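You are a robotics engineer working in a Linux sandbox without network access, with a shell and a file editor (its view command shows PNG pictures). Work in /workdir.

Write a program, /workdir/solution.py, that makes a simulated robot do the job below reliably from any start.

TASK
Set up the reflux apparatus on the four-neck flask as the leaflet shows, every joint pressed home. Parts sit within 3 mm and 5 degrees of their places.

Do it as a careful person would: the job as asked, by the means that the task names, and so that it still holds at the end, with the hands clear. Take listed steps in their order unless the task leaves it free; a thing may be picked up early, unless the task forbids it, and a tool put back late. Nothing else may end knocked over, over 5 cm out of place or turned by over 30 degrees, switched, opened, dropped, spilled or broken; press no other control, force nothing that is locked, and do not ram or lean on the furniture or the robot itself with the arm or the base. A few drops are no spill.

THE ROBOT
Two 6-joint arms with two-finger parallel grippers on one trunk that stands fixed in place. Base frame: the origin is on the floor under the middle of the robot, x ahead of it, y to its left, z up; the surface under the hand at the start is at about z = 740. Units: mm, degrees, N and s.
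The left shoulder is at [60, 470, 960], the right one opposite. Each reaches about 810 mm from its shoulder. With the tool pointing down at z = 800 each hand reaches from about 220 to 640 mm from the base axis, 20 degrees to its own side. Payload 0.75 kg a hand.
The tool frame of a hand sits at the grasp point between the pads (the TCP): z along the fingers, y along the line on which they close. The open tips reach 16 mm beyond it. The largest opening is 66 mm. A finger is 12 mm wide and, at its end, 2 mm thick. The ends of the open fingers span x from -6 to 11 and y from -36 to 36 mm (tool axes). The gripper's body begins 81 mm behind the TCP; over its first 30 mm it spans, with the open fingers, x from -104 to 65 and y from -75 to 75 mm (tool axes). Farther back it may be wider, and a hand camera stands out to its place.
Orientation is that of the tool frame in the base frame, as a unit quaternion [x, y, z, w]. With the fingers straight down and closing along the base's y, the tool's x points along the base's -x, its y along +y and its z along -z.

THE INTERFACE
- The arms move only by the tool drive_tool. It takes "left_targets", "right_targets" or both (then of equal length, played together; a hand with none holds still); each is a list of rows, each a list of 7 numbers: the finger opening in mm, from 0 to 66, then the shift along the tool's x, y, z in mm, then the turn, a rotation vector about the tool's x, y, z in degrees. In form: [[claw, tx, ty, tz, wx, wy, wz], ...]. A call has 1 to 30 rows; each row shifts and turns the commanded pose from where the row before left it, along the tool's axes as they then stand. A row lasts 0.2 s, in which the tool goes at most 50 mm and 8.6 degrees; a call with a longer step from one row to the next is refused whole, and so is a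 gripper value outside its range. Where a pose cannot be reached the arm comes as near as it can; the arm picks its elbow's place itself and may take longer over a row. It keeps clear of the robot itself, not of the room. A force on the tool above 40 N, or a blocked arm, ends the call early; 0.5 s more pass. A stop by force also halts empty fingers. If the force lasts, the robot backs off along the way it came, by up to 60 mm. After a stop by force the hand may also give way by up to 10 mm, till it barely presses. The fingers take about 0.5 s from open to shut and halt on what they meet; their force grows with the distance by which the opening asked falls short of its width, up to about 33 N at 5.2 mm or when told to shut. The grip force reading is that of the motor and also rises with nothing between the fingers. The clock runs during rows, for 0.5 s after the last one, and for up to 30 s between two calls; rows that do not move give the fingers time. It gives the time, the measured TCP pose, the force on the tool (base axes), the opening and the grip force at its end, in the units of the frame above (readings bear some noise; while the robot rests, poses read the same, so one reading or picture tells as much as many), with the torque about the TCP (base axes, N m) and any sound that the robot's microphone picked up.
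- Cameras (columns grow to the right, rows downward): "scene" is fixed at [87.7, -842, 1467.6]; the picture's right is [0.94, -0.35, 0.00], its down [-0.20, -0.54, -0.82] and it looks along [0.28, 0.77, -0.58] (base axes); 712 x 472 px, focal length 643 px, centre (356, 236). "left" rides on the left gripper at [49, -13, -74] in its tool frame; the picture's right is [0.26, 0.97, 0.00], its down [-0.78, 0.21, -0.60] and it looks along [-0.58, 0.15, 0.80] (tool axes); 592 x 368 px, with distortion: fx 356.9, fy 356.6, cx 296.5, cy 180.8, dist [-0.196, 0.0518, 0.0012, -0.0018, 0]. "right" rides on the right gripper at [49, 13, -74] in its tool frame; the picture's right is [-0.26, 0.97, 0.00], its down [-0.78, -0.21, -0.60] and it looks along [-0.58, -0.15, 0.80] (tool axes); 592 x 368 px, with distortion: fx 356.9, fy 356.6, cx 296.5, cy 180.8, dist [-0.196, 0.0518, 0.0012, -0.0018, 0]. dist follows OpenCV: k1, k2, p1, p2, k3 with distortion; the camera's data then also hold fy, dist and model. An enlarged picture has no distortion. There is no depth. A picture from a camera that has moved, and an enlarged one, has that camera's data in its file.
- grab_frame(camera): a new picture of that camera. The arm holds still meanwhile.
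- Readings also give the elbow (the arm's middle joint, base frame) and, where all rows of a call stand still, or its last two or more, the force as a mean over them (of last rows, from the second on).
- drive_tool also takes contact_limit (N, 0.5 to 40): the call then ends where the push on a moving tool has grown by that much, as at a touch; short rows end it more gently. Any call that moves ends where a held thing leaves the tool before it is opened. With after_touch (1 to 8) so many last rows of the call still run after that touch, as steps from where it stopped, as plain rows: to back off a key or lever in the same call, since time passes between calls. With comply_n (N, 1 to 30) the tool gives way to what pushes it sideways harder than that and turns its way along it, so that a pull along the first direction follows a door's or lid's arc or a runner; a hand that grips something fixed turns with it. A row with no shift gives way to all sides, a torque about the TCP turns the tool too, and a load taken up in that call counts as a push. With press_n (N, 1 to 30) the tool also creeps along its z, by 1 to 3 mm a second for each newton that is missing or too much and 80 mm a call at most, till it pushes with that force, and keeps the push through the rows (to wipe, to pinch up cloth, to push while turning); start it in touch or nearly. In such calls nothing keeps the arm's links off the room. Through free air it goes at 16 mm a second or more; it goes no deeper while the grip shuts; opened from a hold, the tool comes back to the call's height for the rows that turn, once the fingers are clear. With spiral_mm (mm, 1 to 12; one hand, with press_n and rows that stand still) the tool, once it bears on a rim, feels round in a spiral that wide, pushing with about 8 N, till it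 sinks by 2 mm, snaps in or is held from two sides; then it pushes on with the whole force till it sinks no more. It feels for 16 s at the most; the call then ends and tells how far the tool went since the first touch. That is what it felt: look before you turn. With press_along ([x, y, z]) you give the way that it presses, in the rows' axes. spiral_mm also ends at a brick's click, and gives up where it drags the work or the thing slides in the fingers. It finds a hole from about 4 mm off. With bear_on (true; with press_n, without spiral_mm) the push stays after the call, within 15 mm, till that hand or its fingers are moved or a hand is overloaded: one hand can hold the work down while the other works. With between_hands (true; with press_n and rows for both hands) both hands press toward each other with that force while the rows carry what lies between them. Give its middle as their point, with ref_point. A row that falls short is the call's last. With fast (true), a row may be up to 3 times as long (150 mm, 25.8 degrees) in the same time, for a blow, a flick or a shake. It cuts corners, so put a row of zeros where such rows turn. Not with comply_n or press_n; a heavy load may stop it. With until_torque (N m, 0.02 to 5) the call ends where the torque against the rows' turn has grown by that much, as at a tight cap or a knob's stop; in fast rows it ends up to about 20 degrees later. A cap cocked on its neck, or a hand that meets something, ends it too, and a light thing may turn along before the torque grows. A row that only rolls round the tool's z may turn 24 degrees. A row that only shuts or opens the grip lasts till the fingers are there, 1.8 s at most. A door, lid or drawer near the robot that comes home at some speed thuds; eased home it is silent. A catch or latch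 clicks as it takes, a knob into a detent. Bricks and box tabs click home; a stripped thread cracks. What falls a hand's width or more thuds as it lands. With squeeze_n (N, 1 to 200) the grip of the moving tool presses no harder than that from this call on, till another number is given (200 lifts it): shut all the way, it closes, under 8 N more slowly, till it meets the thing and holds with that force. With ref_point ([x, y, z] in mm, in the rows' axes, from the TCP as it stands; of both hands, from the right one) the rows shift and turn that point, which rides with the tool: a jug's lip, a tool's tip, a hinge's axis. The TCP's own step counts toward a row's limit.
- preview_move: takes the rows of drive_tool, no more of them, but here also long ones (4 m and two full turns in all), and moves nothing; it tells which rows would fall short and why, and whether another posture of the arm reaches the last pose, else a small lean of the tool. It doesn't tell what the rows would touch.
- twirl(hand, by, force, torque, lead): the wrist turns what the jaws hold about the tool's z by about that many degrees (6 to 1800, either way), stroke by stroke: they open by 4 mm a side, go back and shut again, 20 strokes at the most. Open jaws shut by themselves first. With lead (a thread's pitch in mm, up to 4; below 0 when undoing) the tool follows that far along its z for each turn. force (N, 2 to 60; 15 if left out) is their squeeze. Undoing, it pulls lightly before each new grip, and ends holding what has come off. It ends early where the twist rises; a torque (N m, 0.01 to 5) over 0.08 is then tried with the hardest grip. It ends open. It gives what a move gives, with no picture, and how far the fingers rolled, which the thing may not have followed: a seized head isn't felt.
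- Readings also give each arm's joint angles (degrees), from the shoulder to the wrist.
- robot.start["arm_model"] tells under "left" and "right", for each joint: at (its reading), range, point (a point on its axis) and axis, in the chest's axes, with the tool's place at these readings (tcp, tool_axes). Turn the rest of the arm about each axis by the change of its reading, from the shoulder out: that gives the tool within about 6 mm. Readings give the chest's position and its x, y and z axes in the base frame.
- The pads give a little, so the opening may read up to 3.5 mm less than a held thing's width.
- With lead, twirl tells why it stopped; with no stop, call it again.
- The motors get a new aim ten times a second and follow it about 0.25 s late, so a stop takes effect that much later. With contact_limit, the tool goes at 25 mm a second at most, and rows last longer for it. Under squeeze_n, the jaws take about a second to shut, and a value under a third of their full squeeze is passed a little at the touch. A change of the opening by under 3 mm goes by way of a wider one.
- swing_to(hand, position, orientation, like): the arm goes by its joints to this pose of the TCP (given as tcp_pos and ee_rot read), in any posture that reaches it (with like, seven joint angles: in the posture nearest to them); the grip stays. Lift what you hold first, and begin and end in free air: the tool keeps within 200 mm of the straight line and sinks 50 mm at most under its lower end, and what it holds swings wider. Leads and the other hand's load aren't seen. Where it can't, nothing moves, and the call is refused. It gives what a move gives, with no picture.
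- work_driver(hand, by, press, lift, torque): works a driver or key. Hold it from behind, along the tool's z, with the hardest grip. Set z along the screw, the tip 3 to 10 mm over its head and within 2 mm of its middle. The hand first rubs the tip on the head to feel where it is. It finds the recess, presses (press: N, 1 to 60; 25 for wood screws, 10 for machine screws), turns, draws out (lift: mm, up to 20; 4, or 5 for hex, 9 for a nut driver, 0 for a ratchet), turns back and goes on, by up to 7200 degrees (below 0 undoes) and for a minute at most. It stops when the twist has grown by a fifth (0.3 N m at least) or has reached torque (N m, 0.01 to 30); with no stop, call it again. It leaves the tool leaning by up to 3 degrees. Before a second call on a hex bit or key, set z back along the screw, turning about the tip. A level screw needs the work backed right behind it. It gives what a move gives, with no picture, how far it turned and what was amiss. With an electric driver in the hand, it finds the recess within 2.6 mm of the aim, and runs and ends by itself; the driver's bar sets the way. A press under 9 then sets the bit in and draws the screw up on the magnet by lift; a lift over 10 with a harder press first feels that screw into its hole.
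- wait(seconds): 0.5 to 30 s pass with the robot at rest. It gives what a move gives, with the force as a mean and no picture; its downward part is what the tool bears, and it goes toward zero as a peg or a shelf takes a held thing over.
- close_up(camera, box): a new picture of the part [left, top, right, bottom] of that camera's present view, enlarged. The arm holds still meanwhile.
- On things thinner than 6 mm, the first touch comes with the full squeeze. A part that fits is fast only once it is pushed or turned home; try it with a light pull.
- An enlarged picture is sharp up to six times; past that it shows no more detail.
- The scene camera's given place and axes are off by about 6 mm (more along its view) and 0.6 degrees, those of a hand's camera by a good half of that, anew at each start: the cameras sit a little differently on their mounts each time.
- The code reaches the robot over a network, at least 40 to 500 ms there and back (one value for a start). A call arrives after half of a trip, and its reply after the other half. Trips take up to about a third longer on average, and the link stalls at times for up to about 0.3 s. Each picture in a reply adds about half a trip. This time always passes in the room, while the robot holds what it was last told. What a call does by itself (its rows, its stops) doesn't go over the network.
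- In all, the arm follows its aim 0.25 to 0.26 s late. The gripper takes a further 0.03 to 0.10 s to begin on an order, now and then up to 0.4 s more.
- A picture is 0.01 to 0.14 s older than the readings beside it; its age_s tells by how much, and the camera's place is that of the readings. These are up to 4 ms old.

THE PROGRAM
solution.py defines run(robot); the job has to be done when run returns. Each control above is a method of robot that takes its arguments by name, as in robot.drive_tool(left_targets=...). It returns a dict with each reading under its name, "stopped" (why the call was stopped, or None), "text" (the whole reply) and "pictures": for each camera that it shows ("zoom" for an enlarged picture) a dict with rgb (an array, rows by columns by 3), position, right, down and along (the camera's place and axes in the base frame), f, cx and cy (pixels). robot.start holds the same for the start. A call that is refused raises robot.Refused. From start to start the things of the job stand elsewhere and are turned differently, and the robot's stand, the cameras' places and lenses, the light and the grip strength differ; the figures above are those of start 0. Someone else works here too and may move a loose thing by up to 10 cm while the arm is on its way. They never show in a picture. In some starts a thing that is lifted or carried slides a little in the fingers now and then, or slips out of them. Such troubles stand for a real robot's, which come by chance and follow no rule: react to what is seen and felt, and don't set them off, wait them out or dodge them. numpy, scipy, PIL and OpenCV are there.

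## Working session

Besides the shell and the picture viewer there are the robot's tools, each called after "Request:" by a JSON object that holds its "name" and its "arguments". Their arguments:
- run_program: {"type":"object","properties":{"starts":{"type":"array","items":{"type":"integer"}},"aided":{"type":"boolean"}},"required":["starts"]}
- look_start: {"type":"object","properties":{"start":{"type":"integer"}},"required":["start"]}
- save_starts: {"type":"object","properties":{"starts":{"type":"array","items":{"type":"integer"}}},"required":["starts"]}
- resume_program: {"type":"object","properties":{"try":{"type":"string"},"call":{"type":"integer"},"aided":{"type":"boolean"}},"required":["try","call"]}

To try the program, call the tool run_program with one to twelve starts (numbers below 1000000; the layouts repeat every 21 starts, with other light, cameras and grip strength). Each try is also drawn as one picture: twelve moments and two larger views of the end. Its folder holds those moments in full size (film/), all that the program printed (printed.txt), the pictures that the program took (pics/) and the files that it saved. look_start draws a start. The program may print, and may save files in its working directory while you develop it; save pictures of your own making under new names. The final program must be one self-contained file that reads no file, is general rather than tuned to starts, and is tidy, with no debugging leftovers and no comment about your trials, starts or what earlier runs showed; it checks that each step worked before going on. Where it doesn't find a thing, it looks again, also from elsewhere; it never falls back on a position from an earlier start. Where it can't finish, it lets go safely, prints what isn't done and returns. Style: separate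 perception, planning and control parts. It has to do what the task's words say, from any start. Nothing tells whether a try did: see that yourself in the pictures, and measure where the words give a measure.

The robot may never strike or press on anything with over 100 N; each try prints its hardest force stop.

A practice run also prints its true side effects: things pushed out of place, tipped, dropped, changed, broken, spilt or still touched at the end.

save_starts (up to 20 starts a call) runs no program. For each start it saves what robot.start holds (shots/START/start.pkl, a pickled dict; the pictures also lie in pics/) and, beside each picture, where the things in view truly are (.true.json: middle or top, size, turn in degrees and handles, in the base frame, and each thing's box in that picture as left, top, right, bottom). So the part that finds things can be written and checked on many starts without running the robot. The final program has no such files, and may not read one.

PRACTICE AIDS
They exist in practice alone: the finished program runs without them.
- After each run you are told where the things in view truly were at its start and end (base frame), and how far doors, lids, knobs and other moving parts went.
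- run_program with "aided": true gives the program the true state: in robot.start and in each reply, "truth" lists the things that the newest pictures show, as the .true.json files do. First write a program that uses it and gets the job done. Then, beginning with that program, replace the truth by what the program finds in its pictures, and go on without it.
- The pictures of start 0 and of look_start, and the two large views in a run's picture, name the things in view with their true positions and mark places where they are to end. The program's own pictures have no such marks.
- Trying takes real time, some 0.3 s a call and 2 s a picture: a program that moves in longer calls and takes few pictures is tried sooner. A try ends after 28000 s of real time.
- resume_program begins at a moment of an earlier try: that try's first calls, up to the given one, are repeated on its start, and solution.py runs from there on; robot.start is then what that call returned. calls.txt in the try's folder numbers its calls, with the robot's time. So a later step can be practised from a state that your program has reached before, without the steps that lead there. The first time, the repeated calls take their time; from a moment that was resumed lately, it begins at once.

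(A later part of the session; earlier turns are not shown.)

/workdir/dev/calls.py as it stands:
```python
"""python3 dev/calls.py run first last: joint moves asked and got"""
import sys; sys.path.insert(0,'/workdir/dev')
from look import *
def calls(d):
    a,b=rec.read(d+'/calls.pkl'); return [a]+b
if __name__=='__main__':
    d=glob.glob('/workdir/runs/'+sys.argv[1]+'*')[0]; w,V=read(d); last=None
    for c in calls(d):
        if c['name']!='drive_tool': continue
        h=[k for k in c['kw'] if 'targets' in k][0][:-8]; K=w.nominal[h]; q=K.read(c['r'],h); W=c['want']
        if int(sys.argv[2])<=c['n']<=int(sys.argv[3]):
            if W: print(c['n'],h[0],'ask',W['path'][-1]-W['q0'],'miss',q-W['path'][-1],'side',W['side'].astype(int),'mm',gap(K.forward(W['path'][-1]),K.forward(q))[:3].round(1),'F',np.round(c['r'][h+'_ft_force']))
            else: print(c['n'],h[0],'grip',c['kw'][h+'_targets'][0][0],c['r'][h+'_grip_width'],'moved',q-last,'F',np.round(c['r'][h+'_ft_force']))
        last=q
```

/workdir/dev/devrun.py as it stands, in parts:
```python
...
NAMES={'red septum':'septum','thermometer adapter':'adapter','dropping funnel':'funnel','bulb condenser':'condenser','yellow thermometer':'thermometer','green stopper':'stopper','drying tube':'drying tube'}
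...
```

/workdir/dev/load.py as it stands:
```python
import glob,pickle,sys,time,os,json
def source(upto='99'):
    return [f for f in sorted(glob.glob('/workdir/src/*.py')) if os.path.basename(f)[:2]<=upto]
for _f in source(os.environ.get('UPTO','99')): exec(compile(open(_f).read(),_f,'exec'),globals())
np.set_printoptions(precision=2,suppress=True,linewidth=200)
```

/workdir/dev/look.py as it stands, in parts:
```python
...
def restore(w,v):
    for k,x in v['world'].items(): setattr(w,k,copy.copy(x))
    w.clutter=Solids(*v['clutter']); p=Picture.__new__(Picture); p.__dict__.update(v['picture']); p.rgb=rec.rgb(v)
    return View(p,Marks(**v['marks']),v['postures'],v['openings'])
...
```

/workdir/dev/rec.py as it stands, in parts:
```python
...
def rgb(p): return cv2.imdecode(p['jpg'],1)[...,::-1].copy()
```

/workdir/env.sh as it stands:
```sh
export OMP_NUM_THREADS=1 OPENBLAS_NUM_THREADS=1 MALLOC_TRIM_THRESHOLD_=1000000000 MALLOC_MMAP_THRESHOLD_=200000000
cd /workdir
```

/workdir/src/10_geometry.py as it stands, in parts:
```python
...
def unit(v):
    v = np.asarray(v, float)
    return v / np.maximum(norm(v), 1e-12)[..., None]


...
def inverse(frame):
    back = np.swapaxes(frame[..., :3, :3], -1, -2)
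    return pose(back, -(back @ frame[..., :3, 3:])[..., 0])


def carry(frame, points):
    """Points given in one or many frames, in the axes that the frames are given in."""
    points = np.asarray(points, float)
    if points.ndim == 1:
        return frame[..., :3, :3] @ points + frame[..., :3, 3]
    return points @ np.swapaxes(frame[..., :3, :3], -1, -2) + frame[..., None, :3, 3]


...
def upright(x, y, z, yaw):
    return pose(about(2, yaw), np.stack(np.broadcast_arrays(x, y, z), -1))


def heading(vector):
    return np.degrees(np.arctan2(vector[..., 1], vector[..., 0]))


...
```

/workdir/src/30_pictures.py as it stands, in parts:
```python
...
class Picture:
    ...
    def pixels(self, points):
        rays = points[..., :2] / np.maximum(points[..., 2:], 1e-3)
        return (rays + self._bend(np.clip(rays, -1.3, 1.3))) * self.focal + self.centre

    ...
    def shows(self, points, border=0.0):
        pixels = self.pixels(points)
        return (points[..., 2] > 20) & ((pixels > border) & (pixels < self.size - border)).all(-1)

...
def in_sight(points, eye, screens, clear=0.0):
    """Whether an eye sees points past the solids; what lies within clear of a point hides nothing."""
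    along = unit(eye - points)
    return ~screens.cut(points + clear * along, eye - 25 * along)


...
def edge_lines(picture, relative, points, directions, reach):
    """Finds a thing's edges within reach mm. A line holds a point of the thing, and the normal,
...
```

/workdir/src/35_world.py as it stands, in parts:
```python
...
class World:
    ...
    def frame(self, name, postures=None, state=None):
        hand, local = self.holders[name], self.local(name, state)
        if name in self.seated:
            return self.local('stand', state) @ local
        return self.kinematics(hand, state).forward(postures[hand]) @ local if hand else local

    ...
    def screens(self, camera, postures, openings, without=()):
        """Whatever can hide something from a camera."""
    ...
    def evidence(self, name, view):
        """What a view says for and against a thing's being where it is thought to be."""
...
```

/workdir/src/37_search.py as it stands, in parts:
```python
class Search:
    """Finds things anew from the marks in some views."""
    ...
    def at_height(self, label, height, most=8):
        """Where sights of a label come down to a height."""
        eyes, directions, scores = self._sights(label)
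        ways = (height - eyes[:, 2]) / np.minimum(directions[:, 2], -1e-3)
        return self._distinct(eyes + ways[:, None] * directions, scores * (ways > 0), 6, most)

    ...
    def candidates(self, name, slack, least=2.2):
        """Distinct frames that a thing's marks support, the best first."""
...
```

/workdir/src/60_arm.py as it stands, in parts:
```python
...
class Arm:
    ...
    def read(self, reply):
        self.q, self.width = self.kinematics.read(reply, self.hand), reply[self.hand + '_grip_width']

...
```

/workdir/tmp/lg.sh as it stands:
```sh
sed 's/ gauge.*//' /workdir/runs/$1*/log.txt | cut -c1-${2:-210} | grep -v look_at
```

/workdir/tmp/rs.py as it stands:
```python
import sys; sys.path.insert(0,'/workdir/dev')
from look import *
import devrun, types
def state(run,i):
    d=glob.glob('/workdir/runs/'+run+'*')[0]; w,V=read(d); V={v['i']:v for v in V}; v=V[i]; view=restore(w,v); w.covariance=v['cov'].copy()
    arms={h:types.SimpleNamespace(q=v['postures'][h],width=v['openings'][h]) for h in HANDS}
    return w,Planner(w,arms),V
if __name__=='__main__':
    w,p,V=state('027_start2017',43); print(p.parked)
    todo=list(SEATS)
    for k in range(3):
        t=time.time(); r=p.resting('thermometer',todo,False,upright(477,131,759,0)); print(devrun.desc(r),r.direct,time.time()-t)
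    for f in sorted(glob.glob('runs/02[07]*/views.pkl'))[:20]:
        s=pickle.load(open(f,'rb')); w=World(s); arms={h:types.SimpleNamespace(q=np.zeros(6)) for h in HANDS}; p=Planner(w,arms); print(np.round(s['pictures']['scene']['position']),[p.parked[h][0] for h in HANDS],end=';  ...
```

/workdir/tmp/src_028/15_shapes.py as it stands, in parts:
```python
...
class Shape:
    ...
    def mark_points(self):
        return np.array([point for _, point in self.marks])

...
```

View /workdir/tmp/v.png

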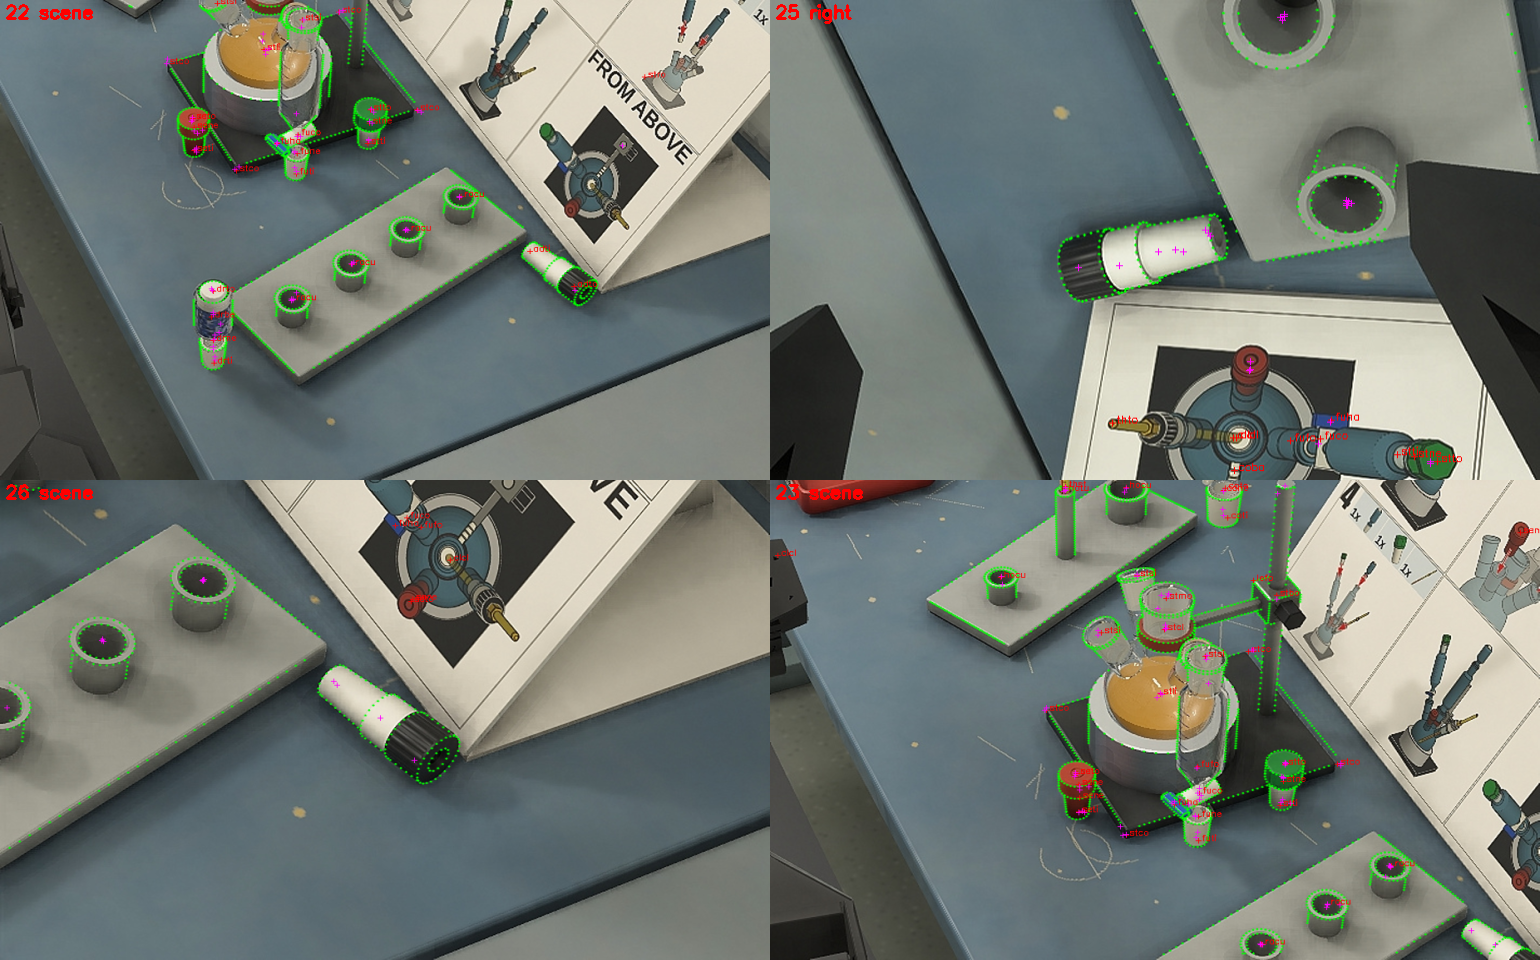

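```bash
cd /workdir && . ./env.sh && cat > tmp/t4.py <<'EOF'
import sys; sys.path.insert(0,'/workdir/tmp')
from rs import *
w,V=read(glob.glob('runs/029_start2039')[0]); views=[restore(w,v) for v in V[:22]]
S=Search(w,views); sh=SHAPES['leaflet']
for l,pt in zip(sh.mark_labels,sh.mark_points):
    print(LABELS[l],S.at_height(l,TABLE+pt[2]).round().tolist(),[(i,round(float(v.marks.scores[v.marks.labels==l].max()),2)) for i,v in enumerate(views) if (v.marks.labels==l).any()])
print(S.candidates('leaflet',3.0)[:,:3,3])
print([t for v in V for t in v['truth'] or [] if t['name']=='leaflet'][:3])
for d in sorted(glob.glob('runs/02[789]*')):
    w,V=read(d); v=V[min(30,len(V)-1)]; restore(w,v)
    print(d[5:],[n for n in FURNITURE if n not in w.anchors], ((inverse(w.frame('stand'))@w.frame('leaflet'))[:2,3].round(),heading(w.frame('leaflet')[:3,0]).round()) if 'leaflet' in w.anchors else '', (w.frame('stand')[:2,3].round()) if 'stand' in w.anchors else '')
EOF
python3 tmp/t4.py
```

```text
leaflet left foot [[595.0, 374.0, 740.0], [601.0, 32.0, 740.0], [594.0, 796.0, 740.0], [565.0, 231.0, 740.0], [609.0, 62.0, 740.0], [595.0, 25.0, 740.0], [631.0, 143.0, 740.0], [338.0, -382.0, 740.0]] [(0, 0.41), (2, 0.56), (3, 0.31), (4, 0.42), (5, 0.54), (6, 0.69), (7, 0.57), (8, 0.4), (9, 0.65), (10, 0.34), (11, 0.45), (12, 0.27), (13, 0.29), (14, 0.29), (15, 0.3), (17, 0.43), (19, 0.26), (21, 0.42)]
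leaflet left head [] []
leaflet right foot [[595.0, 374.0, 740.0], [594.0, 795.0, 740.0], [601.0, 32.0, 740.0], [565.0, 230.0, 740.0], [609.0, 62.0, 740.0], [595.0, 25.0, 740.0], [632.0, 146.0, 740.0], [338.0, -381.0, 740.0]] [(0, 0.44), (2, 0.6), (3, 0.33), (4, 0.44), (5, 0.57), (6, 0.71), (7, 0.58), (8, 0.45), (9, 0.67), (10, 0.39), (11, 0.51), (12, 0.28), (13, 0.31), (14, 0.33), (15, 0.32), (17, 0.46), (19, 0.27), (21, 0.44)]
leaflet right head [] []
[]
[{'name': 'leaflet', 'centre': [689.0, 580.0, 873.0], 'size': [420.0, 193.0, 265.0], 'yaw': -90.0, 'tilt': 0, 'foot_top_z': [740.0, 1005.0]}, {'name': 'leaflet', 'centre': [689.0, 580.0, 873.0], 'size': [420.0, 193.0, 265.0], 'yaw': -90.0, 'tilt': 0, 'foot_top_z': [740.0, 1005.0]}, {'name': 'leaflet', 'centre': [685.0, -189.0, 873.0], 'size': [420.0, 193.0, 265.0], 'yaw': -91.0, 'tilt': 0, 'foot_top_z': [740.0, 1005.0]}]
027_start2017 [] (array([ 227., -120.]), np.float64(-1.0)) [401. -48.]
027_start2018 [] (array([238., -88.]), np.float64(-0.0)) [450. -98.]
027_start2019 ['leaflet']  [452. 101.]
027_start2020 [] (array([ 237., -100.]), np.float64(1.0)) [451.  48.]
027_start2021 [] (array([ 241., -127.]), np.float64(2.0)) [449.   3.]
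027_start2022 [] (array([ 243., -133.]), np.float64(-1.0)) [454. 101.]
027_start2023 [] (array([ 243., -117.]), np.float64(-1.0)) [ 452. -195.]
027_start2024 [] (array([242., -95.]), np.float64(2.0)) [ 397. -151.]
028_start2025 [] (array([238., -83.]), np.float64(-1.0)) [452.  -3.]
028_start2026 [] (array([249., -94.]), np.float64(0.0)) [ 459. -200.]
028_start2027 [] (array([226., -59.]), np.float64(-1.0)) [453. -98.]
028_start2028 [] (array([229., -87.]), np.float64(0.0)) [ 451. -149.]
028_start2029 [] (array([239., -81.]), np.float64(-1.0)) [ 403. -100.]
028_start2030 [] (array([ 247., -125.]), np.float64(-1.0)) [401. -49.]
028_start2031 [] (array([238., -99.]), np.float64(-1.0)) [452. 101.]
028_start2032 [] (array([239., -94.]), np.float64(-3.0)) [ 449. -103.]
028_start2033 [] (array([ 232., -113.]), np.float64(1.0)) [453. -48.]
028_start2034 [] (array([ 234., -107.]), np.float64(2.0)) [451.   5.]
029_start2035 [] (array([ 224., -109.]), np.float64(-0.0)) [402.  51.]
029_start2038 [] (array([ 228., -120.]), np.float64(-1.0)) [400. -50.]
029_start2039 ['leaflet']  [450. -96.]
029_start2046 [] (array([239., -84.]), np.float64(-0.0)) [452.   2.]
029_start2048 [] (array([226., -59.]), np.float64(-1.0)) [454. -99.]
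029_start2049 [] (array([231., -87.]), np.float64(1.0)) [ 452. -146.]
029_start2050 [] (array([239., -82.]), np.float64(-1.0)) [406. -99.]
029_start2052 ['stand', 'holder', 'rack', 'leaflet']  
029_start2053 [] (array([238., -94.]), np.float64(-2.0)) [447. -96.]
029_start2055 [] (array([ 234., -107.]), np.float64(2.0)) [453.   4.]
```

```bash
cd /workdir && . ./env.sh && cat > tmp/t5.py <<'EOF'
import sys; sys.path.insert(0,'/workdir/tmp')
from rs import *
import rec
out=[]
for run in ('029_start2038','029_start2048','029_start2055'):
    w,V=read(glob.glob('runs/'+run)[0]); c=[]
    for v in V[:40]:
        view=restore(w,v)
        if 'leaflet' not in w.anchors: continue
        eye=w.eye(v['cam'],v['postures']); rel=inverse(eye)@w.frame('leaflet')
        for k,pt in enumerate(SHAPES['leaflet'].mark_points):
            s=carry(rel,pt)
            if view.picture.shows(s,25) and in_sight(carry(w.frame('leaflet'),pt[None]),eye[:3,3],w.screens(v['cam'],v['postures'],v['openings'],['leaflet']))[0]: c.append((view.picture.focal[0]/s[2],k,view,rel))
    for k in range(4):
        cc=sorted([x for x in c if x[1]==k],key=lambda x:-x[0])
        if not cc: out.append(np.zeros((300,380,3),'u1')); continue
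        sc,k,view,rel=cc[0]; p=view.picture; u=p.pixels(carry(rel,SHAPES['leaflet'].mark_points[k])); z=5/sc
        M=np.array([[z,0,190-z*(u[0]-.5)],[0,z,150-z*(u[1]-.5)]]); im=cv2.warpAffine(p.rgb[...,::-1],M,(380,300),flags=cv2.INTER_CUBIC)
        P=SHAPES['leaflet'].mark_points
        for a,b in((0,1),(2,3),(0,2),(1,3)):
            for t in np.linspace(0,1,120):
                q=(p.pixels(carry(rel,P[a]+t*(P[b]-P[a])))-u)*z+(190,150); cv2.circle(im,(int(q[0]),int(q[1])),1,(0,0,255),-1)
        cv2.putText(im,'%s %.1f'%(p.camera,sc),(4,14),0,.5,(0,0,255),1); out.append(im)
cv2.imwrite('tmp/v.png',np.vstack([np.hstack(out[i:i+4]) for i in range(0,12,4)]))
EOF
python3 tmp/t5.py
```

```text
(no output)
```

View /workdir/tmp/v.png

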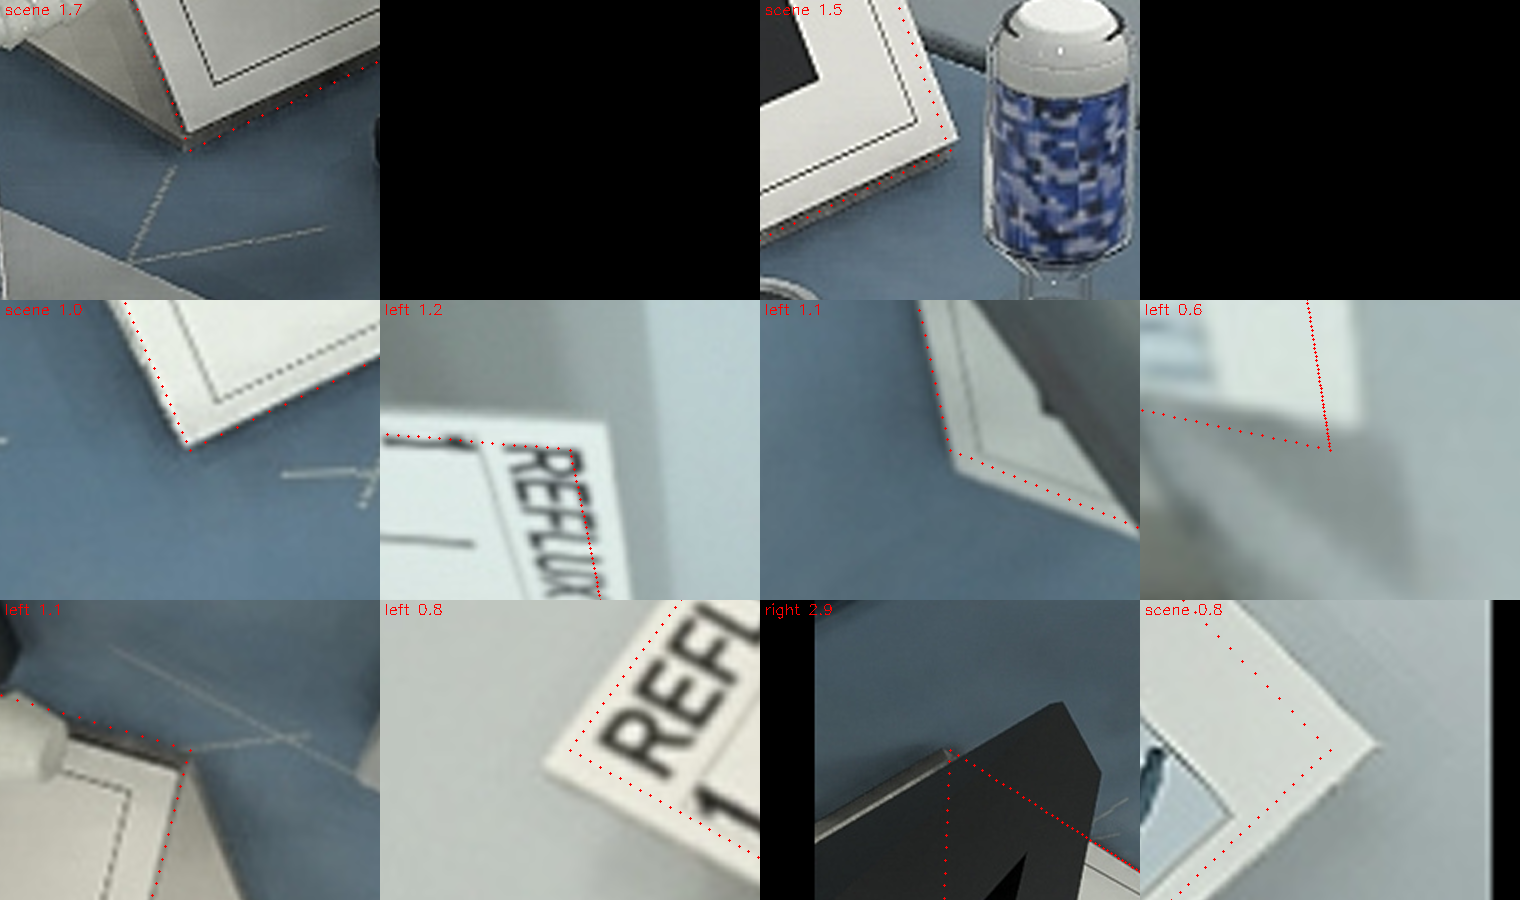

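```bash
cd /workdir && . ./env.sh && cat > tmp/t6.py <<'EOF'
import sys; sys.path.insert(0,'/workdir/tmp')
from rs import *
from scipy.optimize import least_squares
data=[]
runs=sorted(glob.glob('runs/02[89]*'))
for d in runs:
    w,V=read(d); c=[]
    for v in V[:24]:
        view=restore(w,v)
        if 'leaflet' not in w.anchors: continue
        eye=w.eye(v['cam'],v['postures']); c.append((view.picture,eye,w.frame('leaflet'),w.screens(v['cam'],v['postures'],v['openings'],['leaflet'])))
    if c: data.append(c)
    if len(data)==10: break
def corners(g): 
    z0,lean,L,W=g; a=np.array([-96,0,z0]); b=a+L*np.array([np.sin(np.radians(lean)),0,np.cos(np.radians(lean))]); y=W*Y_AXIS
    return [(a+y,a-y),(b+y,b-y),(a+y,b+y),(a-y,b-y)]
t=np.linspace(.03,.97,30)[:,None]
def pts(g): 
    return np.concatenate([a+t*(b-a) for a,b in corners(g)]),np.concatenate([np.tile(unit(b-a),(30,1)) for a,b in corners(g)])
x=np.r_[3,25.5,295,210,np.zeros(3*len(data))]
def fr(x,k,F): return F@upright(x[4+3*k],x[5+3*k],0,x[6+3*k]/4)
for reach in (9,6,4,3,2,1.5):
    obs=[]; P,D=pts(x[:4])
    for k,c in enumerate(data):
        for p,eye,F,sc in c:
            rel=inverse(eye)@fr(x,k,F); ok=p.shows(carry(rel,P),8)&(carry(rel,P)[:,2]>100); ok[ok]=in_sight(carry(F,P[ok]),eye[:3,3],sc)
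            if ok.sum()>2: obs.append((k,eye,F,ok,edge_lines(p,rel,P[ok],D[ok],reach)))
    def res(x):
        P,_=pts(x[:4]); r=[]
        for k,eye,F,ok,L in obs:
            s=carry(inverse(eye)@fr(x,k,F),P[ok]); r.append(((s[:,:2]*L[:,3:5]).sum(1)-L[:,5]*s[:,2])*(L[:,6]>0))
        return np.concatenate(r)
    s=least_squares(res,x,loss='cauchy',f_scale=reach/4,max_nfev=8); x=s.x; r=res(x); print(reach,x[:4],np.percentile(np.abs(r[r!=0]),[50,80]),corners(x[:4])[1][0])
print(x[4:].reshape(-1,3))
EOF
python3 tmp/t6.py
```

```text
9 [  4.09  28.93 293.26 210.37] [0.47 1.38] [ 45.87 210.37 260.75]
6 [  4.71  29.92 293.51 210.74] [0.37 0.8 ] [ 50.4  210.74 259.11]
4 [  4.79  29.98 293.89 210.73] [0.35 0.76] [ 50.87 210.73 259.35]
3 [  4.83  29.99 293.9  210.72] [0.34 0.75] [ 50.91 210.72 259.38]
2 [  4.88  30.   293.9  210.7 ] [0.32 0.75] [ 50.94 210.7  259.41]
1.5 [  4.91  30.01 293.89 210.68] [0.32 0.76] [ 50.97 210.68 259.41]
[[-0.59  0.05 -0.65]
 [-0.96  0.37 -0.2 ]
 [-1.41  0.95  0.66]
 [-0.86  0.23 -0.79]
 [-2.04 -0.33 -0.55]
 [-0.73  0.33  0.6 ]
 [-2.01  1.07  1.68]
 [-0.93  0.16 -0.06]
 [ 0.33 -1.19 -1.51]
 [-1.98 -0.45  0.25]]
```

```bash
cd /workdir && . ./env.sh && cat > tmp/t7.py <<'EOF'
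import sys; sys.path.insert(0,'/workdir/tmp')
from rs import *
run,name,a,b=sys.argv[1],sys.argv[2],int(sys.argv[3]),int(sys.argv[4])
w,V=read(glob.glob('runs/'+run+'*')[0])
for v in V[a:b]:
    view=restore(w,v); F=w.frame(name,v['postures']); T=[t for t in v['truth'] or [] if devrun.NAMES.get(t['name'])==name]
    e=w.evidence(name,view)
    print(v['i'],v['call'],v['cam'],w.holders[name],'yaw %.1f'%(heading(F[:3,0])-heading(w.frame('stand')[:3,0])),'sd',v['sd'][w.slots[name]],'true',[(t['yaw'],t['tilt'],t['centre']) for t in T],'%d/%d %.2f'%(e.due,e.shown,e.fidelity))
EOF
python3 tmp/t7.py 029_start2053 condenser 35 56; python3 dev/look.py 029_start2053 40 41 42 43 45 50; python3 dev/calls.py 029_start2053 127 146
```

```text
35 106 scene None yaw -155.3 sd [1.29 0.93 0.81 0.18 0.2  0.53] true [(-154.0, 0, [306.0, 125.0, 834.0])] 7/6 0.88
36 107 scene None yaw -155.3 sd [1.29 0.93 0.81 0.18 0.2  0.53] true [(-154.0, 0, [306.0, 125.0, 834.0])] 7/6 0.87
37 110 left None yaw -155.2 sd [1.39 1.19 1.1  0.58 0.51 1.34] true [(-154.0, 0, [306.0, 125.0, 834.0])] 4/4 0.95
38 112 left None yaw -153.7 sd [1.3  1.03 0.83 0.27 0.3  1.09] true [(-154.0, 0, [306.0, 125.0, 834.0])] 5/4 0.89
39 118 left left yaw -155.1 sd [0.62 0.62 0.77 0.21 0.27 0.55] true [(-154.0, 0, [291.0, 125.0, 864.0])] 5/2 0.81
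40 119 scene left yaw -155.1 sd [0.62 0.62 0.77 0.21 0.27 0.55] true [(-154.0, 0, [290.0, 125.0, 864.0])] 7/7 0.82
41 122 left left yaw -89.9 sd [0.63 0.62 0.75 0.23 0.27 2.71] true [(-86.0, 1, [461.0, -97.0, 1007.0])] 4/3 0.85
42 123 scene left yaw -89.9 sd [0.63 0.62 0.75 0.23 0.27 2.71] true [(-86.0, 1, [461.0, -97.0, 1007.0])] 3/2 0.80
43 126 right left yaw -91.5 sd [0.62 0.6  0.7  0.21 0.26 2.45] true [(-86.0, 1, [460.0, -98.0, 1007.0])] 4/0 0.72
44 149 scene None yaw -87.3 sd [0.25 0.25 0.4  0.2  0.2  3.  ] true [(-84.0, 0, [460.0, -99.0, 961.0])] 6/4 0.91
45 150 scene None yaw -87.3 sd [0.25 0.25 0.4  0.2  0.2  3.  ] true [(-84.0, 0, [460.0, -99.0, 961.0])] 6/4 0.93
46 151 scene None yaw -87.3 sd [0.25 0.25 0.4  0.2  0.2  3.  ] true [(-84.0, 0, [460.0, -99.0, 961.0])] 6/4 0.91
47 155 left None yaw -87.3 sd [0.25 0.23 0.33 0.2  0.2  3.  ] true [(-84.0, 0, [460.0, -99.0, 961.0])] 1/0 0.69
48 157 left None yaw -87.3 sd [0.25 0.23 0.33 0.2  0.2  3.  ] true [(-84.0, 0, [460.0, -99.0, 961.0])] 0/0 0.50
49 159 scene None yaw -85.0 sd [0.18 0.2  0.31 0.13 0.12 2.57] true [(-84.0, 0, [460.0, -99.0, 961.0])] 6/5 0.92
50 160 scene None yaw -85.0 sd [0.18 0.2  0.31 0.13 0.12 2.57] true [(-84.0, 0, [460.0, -99.0, 961.0])] 6/4 0.93
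51 161 scene None yaw -85.0 sd [0.18 0.2  0.31 0.13 0.12 2.57] true [(-84.0, 0, [460.0, -99.0, 961.0])] 6/4 0.92
52 166 left None yaw -84.4 sd [0.17 0.19 0.29 0.12 0.12 1.11] true [(-84.0, 0, [460.0, -99.0, 961.0])] 3/3 0.74
53 169 scene None yaw -84.1 sd [0.15 0.18 0.28 0.1  0.09 1.08] true [(-84.0, 0, [460.0, -99.0, 961.0])] 6/5 0.91
54 170 scene None yaw -84.1 sd [0.15 0.18 0.28 0.1  0.09 1.08] true [(-84.0, 0, [460.0, -99.0, 961.0])] 6/4 0.94
55 171 scene None yaw -84.1 sd [0.15 0.18 0.28 0.1  0.09 1.08] true [(-84.0, 0, [460.0, -99.0, 961.0])] 6/4 0.92
127 l ask [-0.38  0.72 -0.56  1.74 -0.88 -2.45] miss [-0.06 -0.23  0.37  0.24  0.25 -0.23] side [-1  1 -1 -1 -1 -1] mm [-0.7 -0.1  0.8] F [-3.  8. -1.]
128 l ask [ 0.    0.36  0.38  0.48  0.27 -0.7 ] miss [-0.03 -0.09  0.12 -0.1   0.08  0.03] side [-1  1 -1  1 -1 -1] mm [-0.7 -0.2  0.1] F [ 1. -1.  2.]
129 l ask [ 0.    0.17  0.33  0.56  0.24 -0.62] miss [-0.   -0.1   0.02 -0.28  0.05  0.2 ] side [ 0  1  1  1  1 -1] mm [-0.6 -0.2  0.6] F [ 1. -2.  2.]
130 l ask [ 0.    0.16  0.37  0.59  0.26 -0.64] miss [ 0.02 -0.12 -0.07 -0.38 -0.01  0.33] side [ 0  1  1  1  1 -1] mm [-0.4 -0.1  1.2] F [ 1. -1.  1.]
131 l ask [ 0.    0.16  0.46  0.61  0.35 -0.71] miss [-0.03  0.32 -0.18  0.4  -0.16 -0.41] side [ 0  1  1  1  1 -1] mm [ 0.7 -0.  -1.9] F [-3.  4. -1.]
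132 l ask [ 0.   -0.25  0.45 -0.08  0.35  0.01] miss [ 0.02  0.35 -0.4  -0.11 -0.43  0.06] side [ 0  1  1  1  1 -1] mm [ 0.7  0.3 -1.9] F [ 4. -8. -2.]
133 l ask [ 0.   -0.3   0.78  0.34  0.76 -0.44] miss [ 0.    0.3  -0.8  -0.35 -0.77  0.45] side [ 0 -1  1 -1  1  0] mm [0.7 0.3 0.7] F [ 3. -8. -0.]
134 l ask [ 0.   -0.24  1.16  0.65  1.07 -0.88] miss [-0.03  0.23 -0.95 -0.5  -0.95  0.65] side [ 0 -1  1  1  1 -1] mm [0.4 0.3 2.2] F [ 1. -4. -1.]
135 l ask [ 0.   -0.07  1.65  1.18  1.5  -1.56] miss [ 0.02 -0.01 -0.74 -0.11 -0.57  0.12] side [ 0 -1  1  1  1 -1] mm [1.1 0.2 4.7] F [ 3. -7.  0.]
136 l ask [ 0.    0.    1.78  0.96  1.42 -1.28] miss [-0.09 -0.06 -0.51  0.32 -0.56 -0.42] side [ 0 -1  1  1  1 -1] mm [0.5 0.2 4.4] F [ 1. -4.  1.]
137 l ask [ 0.2   0.36  0.79 -0.28  0.99  0.11] miss [-0.09  0.34 -0.67 -0.19 -0.67 -0.15] side [ 0  0  1  1  1 -1] mm [ 0.  -0.3 -0.2] F [-0.  0.  1.]
138 l ask [ 0.07  0.    0.97  0.65  0.99 -0.48] miss [-0.   -0.   -0.74 -0.44 -0.55  0.44] side [ 1  1  1 -1  1  1] mm [ 0.5 -0.3  4.1] F [ 1. -4.  0.]
139 l ask [ 0.    0.    1.29  0.96  0.99 -1.1 ] miss [-0.06  0.   -0.68 -0.3  -0.56  0.13] side [ 1  0  1  1  1 -1] mm [ 0.1 -0.4  3.7] F [ 1. -5.  1.]
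140 l ask [ 0.    0.    1.05  0.87  0.79 -0.77] miss [-0.03 -0.04 -0.4  -0.07 -0.3  -0.01] side [ 0  0  1  1  1 -1] mm [ 0.3 -0.2  2.9] F [ 1. -4.  1.]
141 l ask [ 0.    0.23  0.3   0.17  0.23 -0.1 ] miss [-0.09 -0.07 -0.18  0.29 -0.13 -0.25] side [ 0  0  1  1  1 -1] mm [-0.2 -0.5  2.6] F [-3.  7.  2.]
142 l ask [ 0.2   0.07  0.4  -0.42  0.46  0.23] miss [-0.17  0.02 -0.37  0.38 -0.33 -0.41] side [ 0  1  1  1  1 -1] mm [-0.4 -0.9  2.9] F [-2.  2.  4.]
143 l grip 0.0 32.3 moved [-0.05  0.   -0.04  0.02 -0.16  0.03] F [-2.  7. -4.]
144 l grip 59.6 59.3 moved [-0.03  0.01 -0.03  0.18 -0.06 -0.22] F [-2.  4. -2.]
145 l ask [-2.57 -8.13  9.86  2.66 -0.89 -4.29] miss [ 0.06  0.4  -0.53 -0.07 -0.24  0.15] side [0 0 0 0 0 0] mm [ 1.4 -0.5 -1. ] F [ 4. -8. -1.]
146 l ask [ 23.41 -37.25  34.93  44.81  63.04  12.02] miss [-0.28 -0.44  0.26  0.16 -0.84 -0.1 ] side [-1 -1  1  1 -1 -1] mm [-0.9  1.1  2. ] F [ 2. -5.  1.]
```

View /workdir/tmp/v.png

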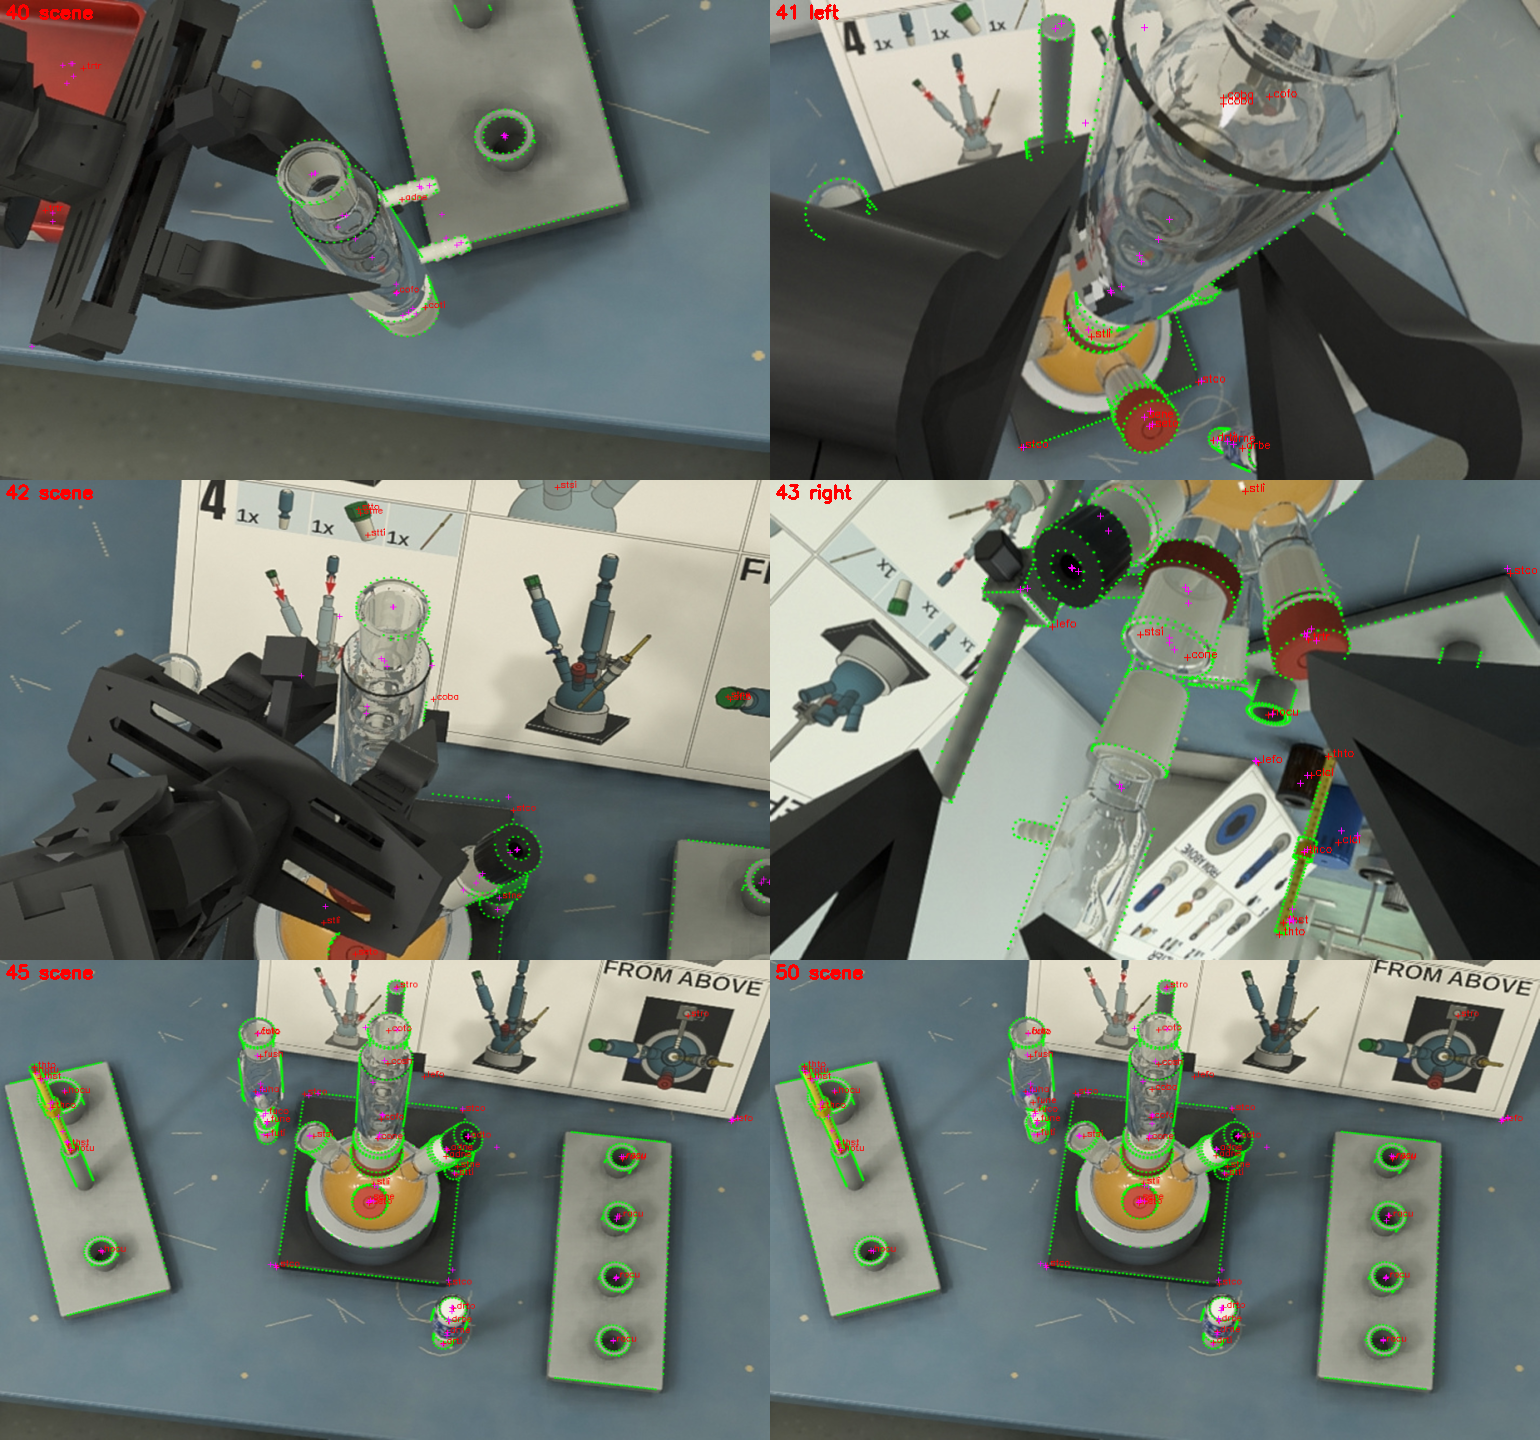

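```bash
cd /workdir && . ./env.sh && python3 dev/look.py 029_start2049 72 73 74r 75r 79r 82; tmp/lg.sh 029_start2038 | grep -B6 -A4 '!!'; tmp/lg.sh 029_start2046 250| grep -B6 -A8 '!!'
```

```text
 259  580 168    close [ -2.9   5.  119. ] [ -2.5   4.7 118.2] [ -2.2   5.6 120. ]
 259  580 168    width 30.6 of 32.0
 262  582 169    track funnel True v69,70 6/4/0 129:0.81; 4/4/0 58:0.88; funn[0, -1, 1]
 262  582 169  put funnel <r h114 a-55 o58 m7.7 stan [401, -14, 861] q[67, 37, 62, -42, 62, -141]>
 266  593 173     track funnel True v71,72 6/4/0 128:0.78; 5/0/0 143:0.27; funn[0, 0, 1]
 270  606 178     track funnel False v71,72,73 6/4/0 129:0.81; 5/0/0 142:0.23; 6/1/0 184:0.64; funn[0, 0, 1]
 270  606 178    !! the views of the funnel do not agree
 270  606 178  put funnel <r h114 a-55 o58 m7.9 stan [401, -14, 861] q[67, 37, 62, -42, 62, -141]>
 275  620 181     track funnel True v74,75 6/4/0 127:0.76; 5/1/0 142:0.49; funn[0, 0, 1]
 278  633 186     track funnel True v74,75,76 6/4/0 131:0.76; 5/1/0 142:0.43; 5/1/0 163:0.80; funn[0, 0, 0]
 278  633 186    aim sd 0.36 change [-0.2  0.   0.5 -0.   0.1  0.2]
--
 314  702 193    width 25.3 of 27.0
 317  704 195    track drying tube True v82,83 4/4/0 65:0.89; 4/4/0 81:0.77; dryi[0, 0, 0]
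 317  704 195  put drying tube <r h58 a-55 o52 m8.4 cond [402, -52, 1029] q[34, 20, 72, 54, 73, 99]>
 320  712 198     track drying tube False v84,85 4/0/0 65:0.79; 4/0/0 81:0.30; dryi[0, -1, 2]
 323  723 201     track drying tube False v84,85,86 4/0/0 65:0.79; 4/0/0 81:0.30; 4/1/0 68:0.30; dryi[0, -1, 2]
 325  728 204     track drying tube False v84,85,86,87 4/0/0 65:0.79; 4/0/0 81:0.30; 4/1/0 68:0.30; 4/0/0 80:0.27; dryi[1, -2, 2]
 325  728 204    !! the drying tube has shifted in the fingers
 325  728 205  put drying tube <r h58 a-55 o52 m8.6 cond [402, -52, 1029] q[33, 23, 68, 54, 79, 97]>
 330  742 207     track drying tube False v88,89 4/1/0 65:0.81; 4/1/1 80:0.33; dryi[1, -2, 1]
 333  752 210     track drying tube True v88,89,90 4/1/0 64:0.77; 4/1/1 81:0.35; 4/3/0 82:0.71; dryi[0, 0, 1]
 335  758 213     track drying tube True v88,89,90,91 4/1/0 61:0.82; 4/1/1 82:0.24; 4/3/0 82:0.70; 3/1/0 62:0.81; dryi[0, -1, 0]
--
 410  902 236     track thermometer True v107 4/2/0 157:0.93; ther[-2, 1, 1]
 419  914 236    close [ -2.8  10.4 191.9] [ -3.9  10.9 191.8] [ -1.2  11.8 191.9]
 419  914 236    width 5.6 of 7.0
 422  916 237    track thermometer True v108,109 2/2/0 16:0.79; 3/2/0 131:0.82; ther[-1, -1, 2]
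 422  916 237  put thermometer <r h188 a-70 o33 m8.4 adap [401, -52, 790] q[66, 20, 103, -69, 68, -37]>
 423  922 238   # drive_tool stopped in row 12 (right hand): the held thing left the tool; the commanded pose is now the measured one []
 423  922 238   !! the right arm was stopped: stopped in row 12 (right hand): the held thing left the tool; the commanded pose is now the measured one
 427  924 240  find thermometer v110,111,112
 433  939 249   ther[-1, 0, 2]
 438  952 254   over v116,117,118 adap 0.2/0.0 sept 0.2/0.1 cond 0.1/0.1 funn 0.4/0.1 dryi 0.3/0.1 stop 0.1/0.0
 438  952 254   in_the_way None
 305  546 106    track thermometer True v80,81 1/1/0 40:0.76; 4/3/0 123:0.83; ther[0, 0, 2]
 305  546 106  put thermometer <l h186 a116 o32 m7.7 adap [452, 0, 790] q[-66, 56, 72, 139, 68, -121]>
 309  560 111     track thermometer True v82,83 1/1/0 36:0.77; 4/2/0 109:0.78; ther[0, 0, 0]
 310  565 111     # drive_tool None ["right hand out of reach, approached as far as the arm can: row 11 (row 11: the arm can't take that pose from this posture; short by 16.0 mm and 4.0 degrees)"]
 312  569 113     track thermometer True v82,83,84 1/1/0 37:0.80; 4/2/0 109:0.80; 2/0/0 65:0.88; ther[0, 0, 1]
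 312  569 113    aim sd 0.53 change [-0.3 -0.6  1.7 -0.2 -0.2 -0.1]
 327  593 114   !! the thermometer caught on its way in
 327  593 114  descend 150:-0.8/2.6 145:-1.6/0.3 142:-0.3/1.3 140:1.1/0.6 137:-0.6/0.9 135:0.5/0.6 133:-0.9/1.3 130:2.0/1.2 112:-0.1/2.1 94:-0.9/1.2 76:-3.4/1.6 58:-0.6/1.1 40:1.4/2.9 22:12.0/1.8 F [-3.  8. -0.] [-1. -2.  1.]
 327  593 114  put thermometer <l h188 a116 o33 m7.8 adap [452, 0, 790] q[-66, 56, 72, 139, 68, -121]>
 331  600 116     track thermometer True v85,86 1/1/0 38:0.81; 4/2/0 107:0.80; ther[0, 0, 0]
 334  612 118     track thermometer True v85,86,87 1/1/0 38:0.81; 4/2/0 107:0.83; 2/0/0 49:0.90; ther[-1, 0, 1]
 334  612 118    aim sd 0.52 change [-0.2  0.   0.1  0.1  0.1  0.1]
 356  640 119    # drive_tool None ['heard: snap']
 356  640 119   descend 150:-0.2/0.6 145:-0.8/1.0 142:-4.5/1.4 140:2.4/0.8 137:0.7/1.0 135:-0.0/0.2 132:-0.3/0.3 130:0.7/1.0 112:0.4/1.3 94:0.8/0.5 76:1.7/0.6 58:2.6/0.7 40:3.7/0.4 22:3.5/0.6 4:2.7/1.1 2:2.5/1.0 0:1.4/0.8 -2:3.0/0.5 -3:3.3/0.4 -4:4.2
 366  663 125   over v88,89,90 adap 0.2/0.1 sept 0.2/0.1 cond 0.4/0.0 funn 0.2/0.1 dryi 0.2/0.0 stop 0.2/0.0 ther 0.0/0.0
```

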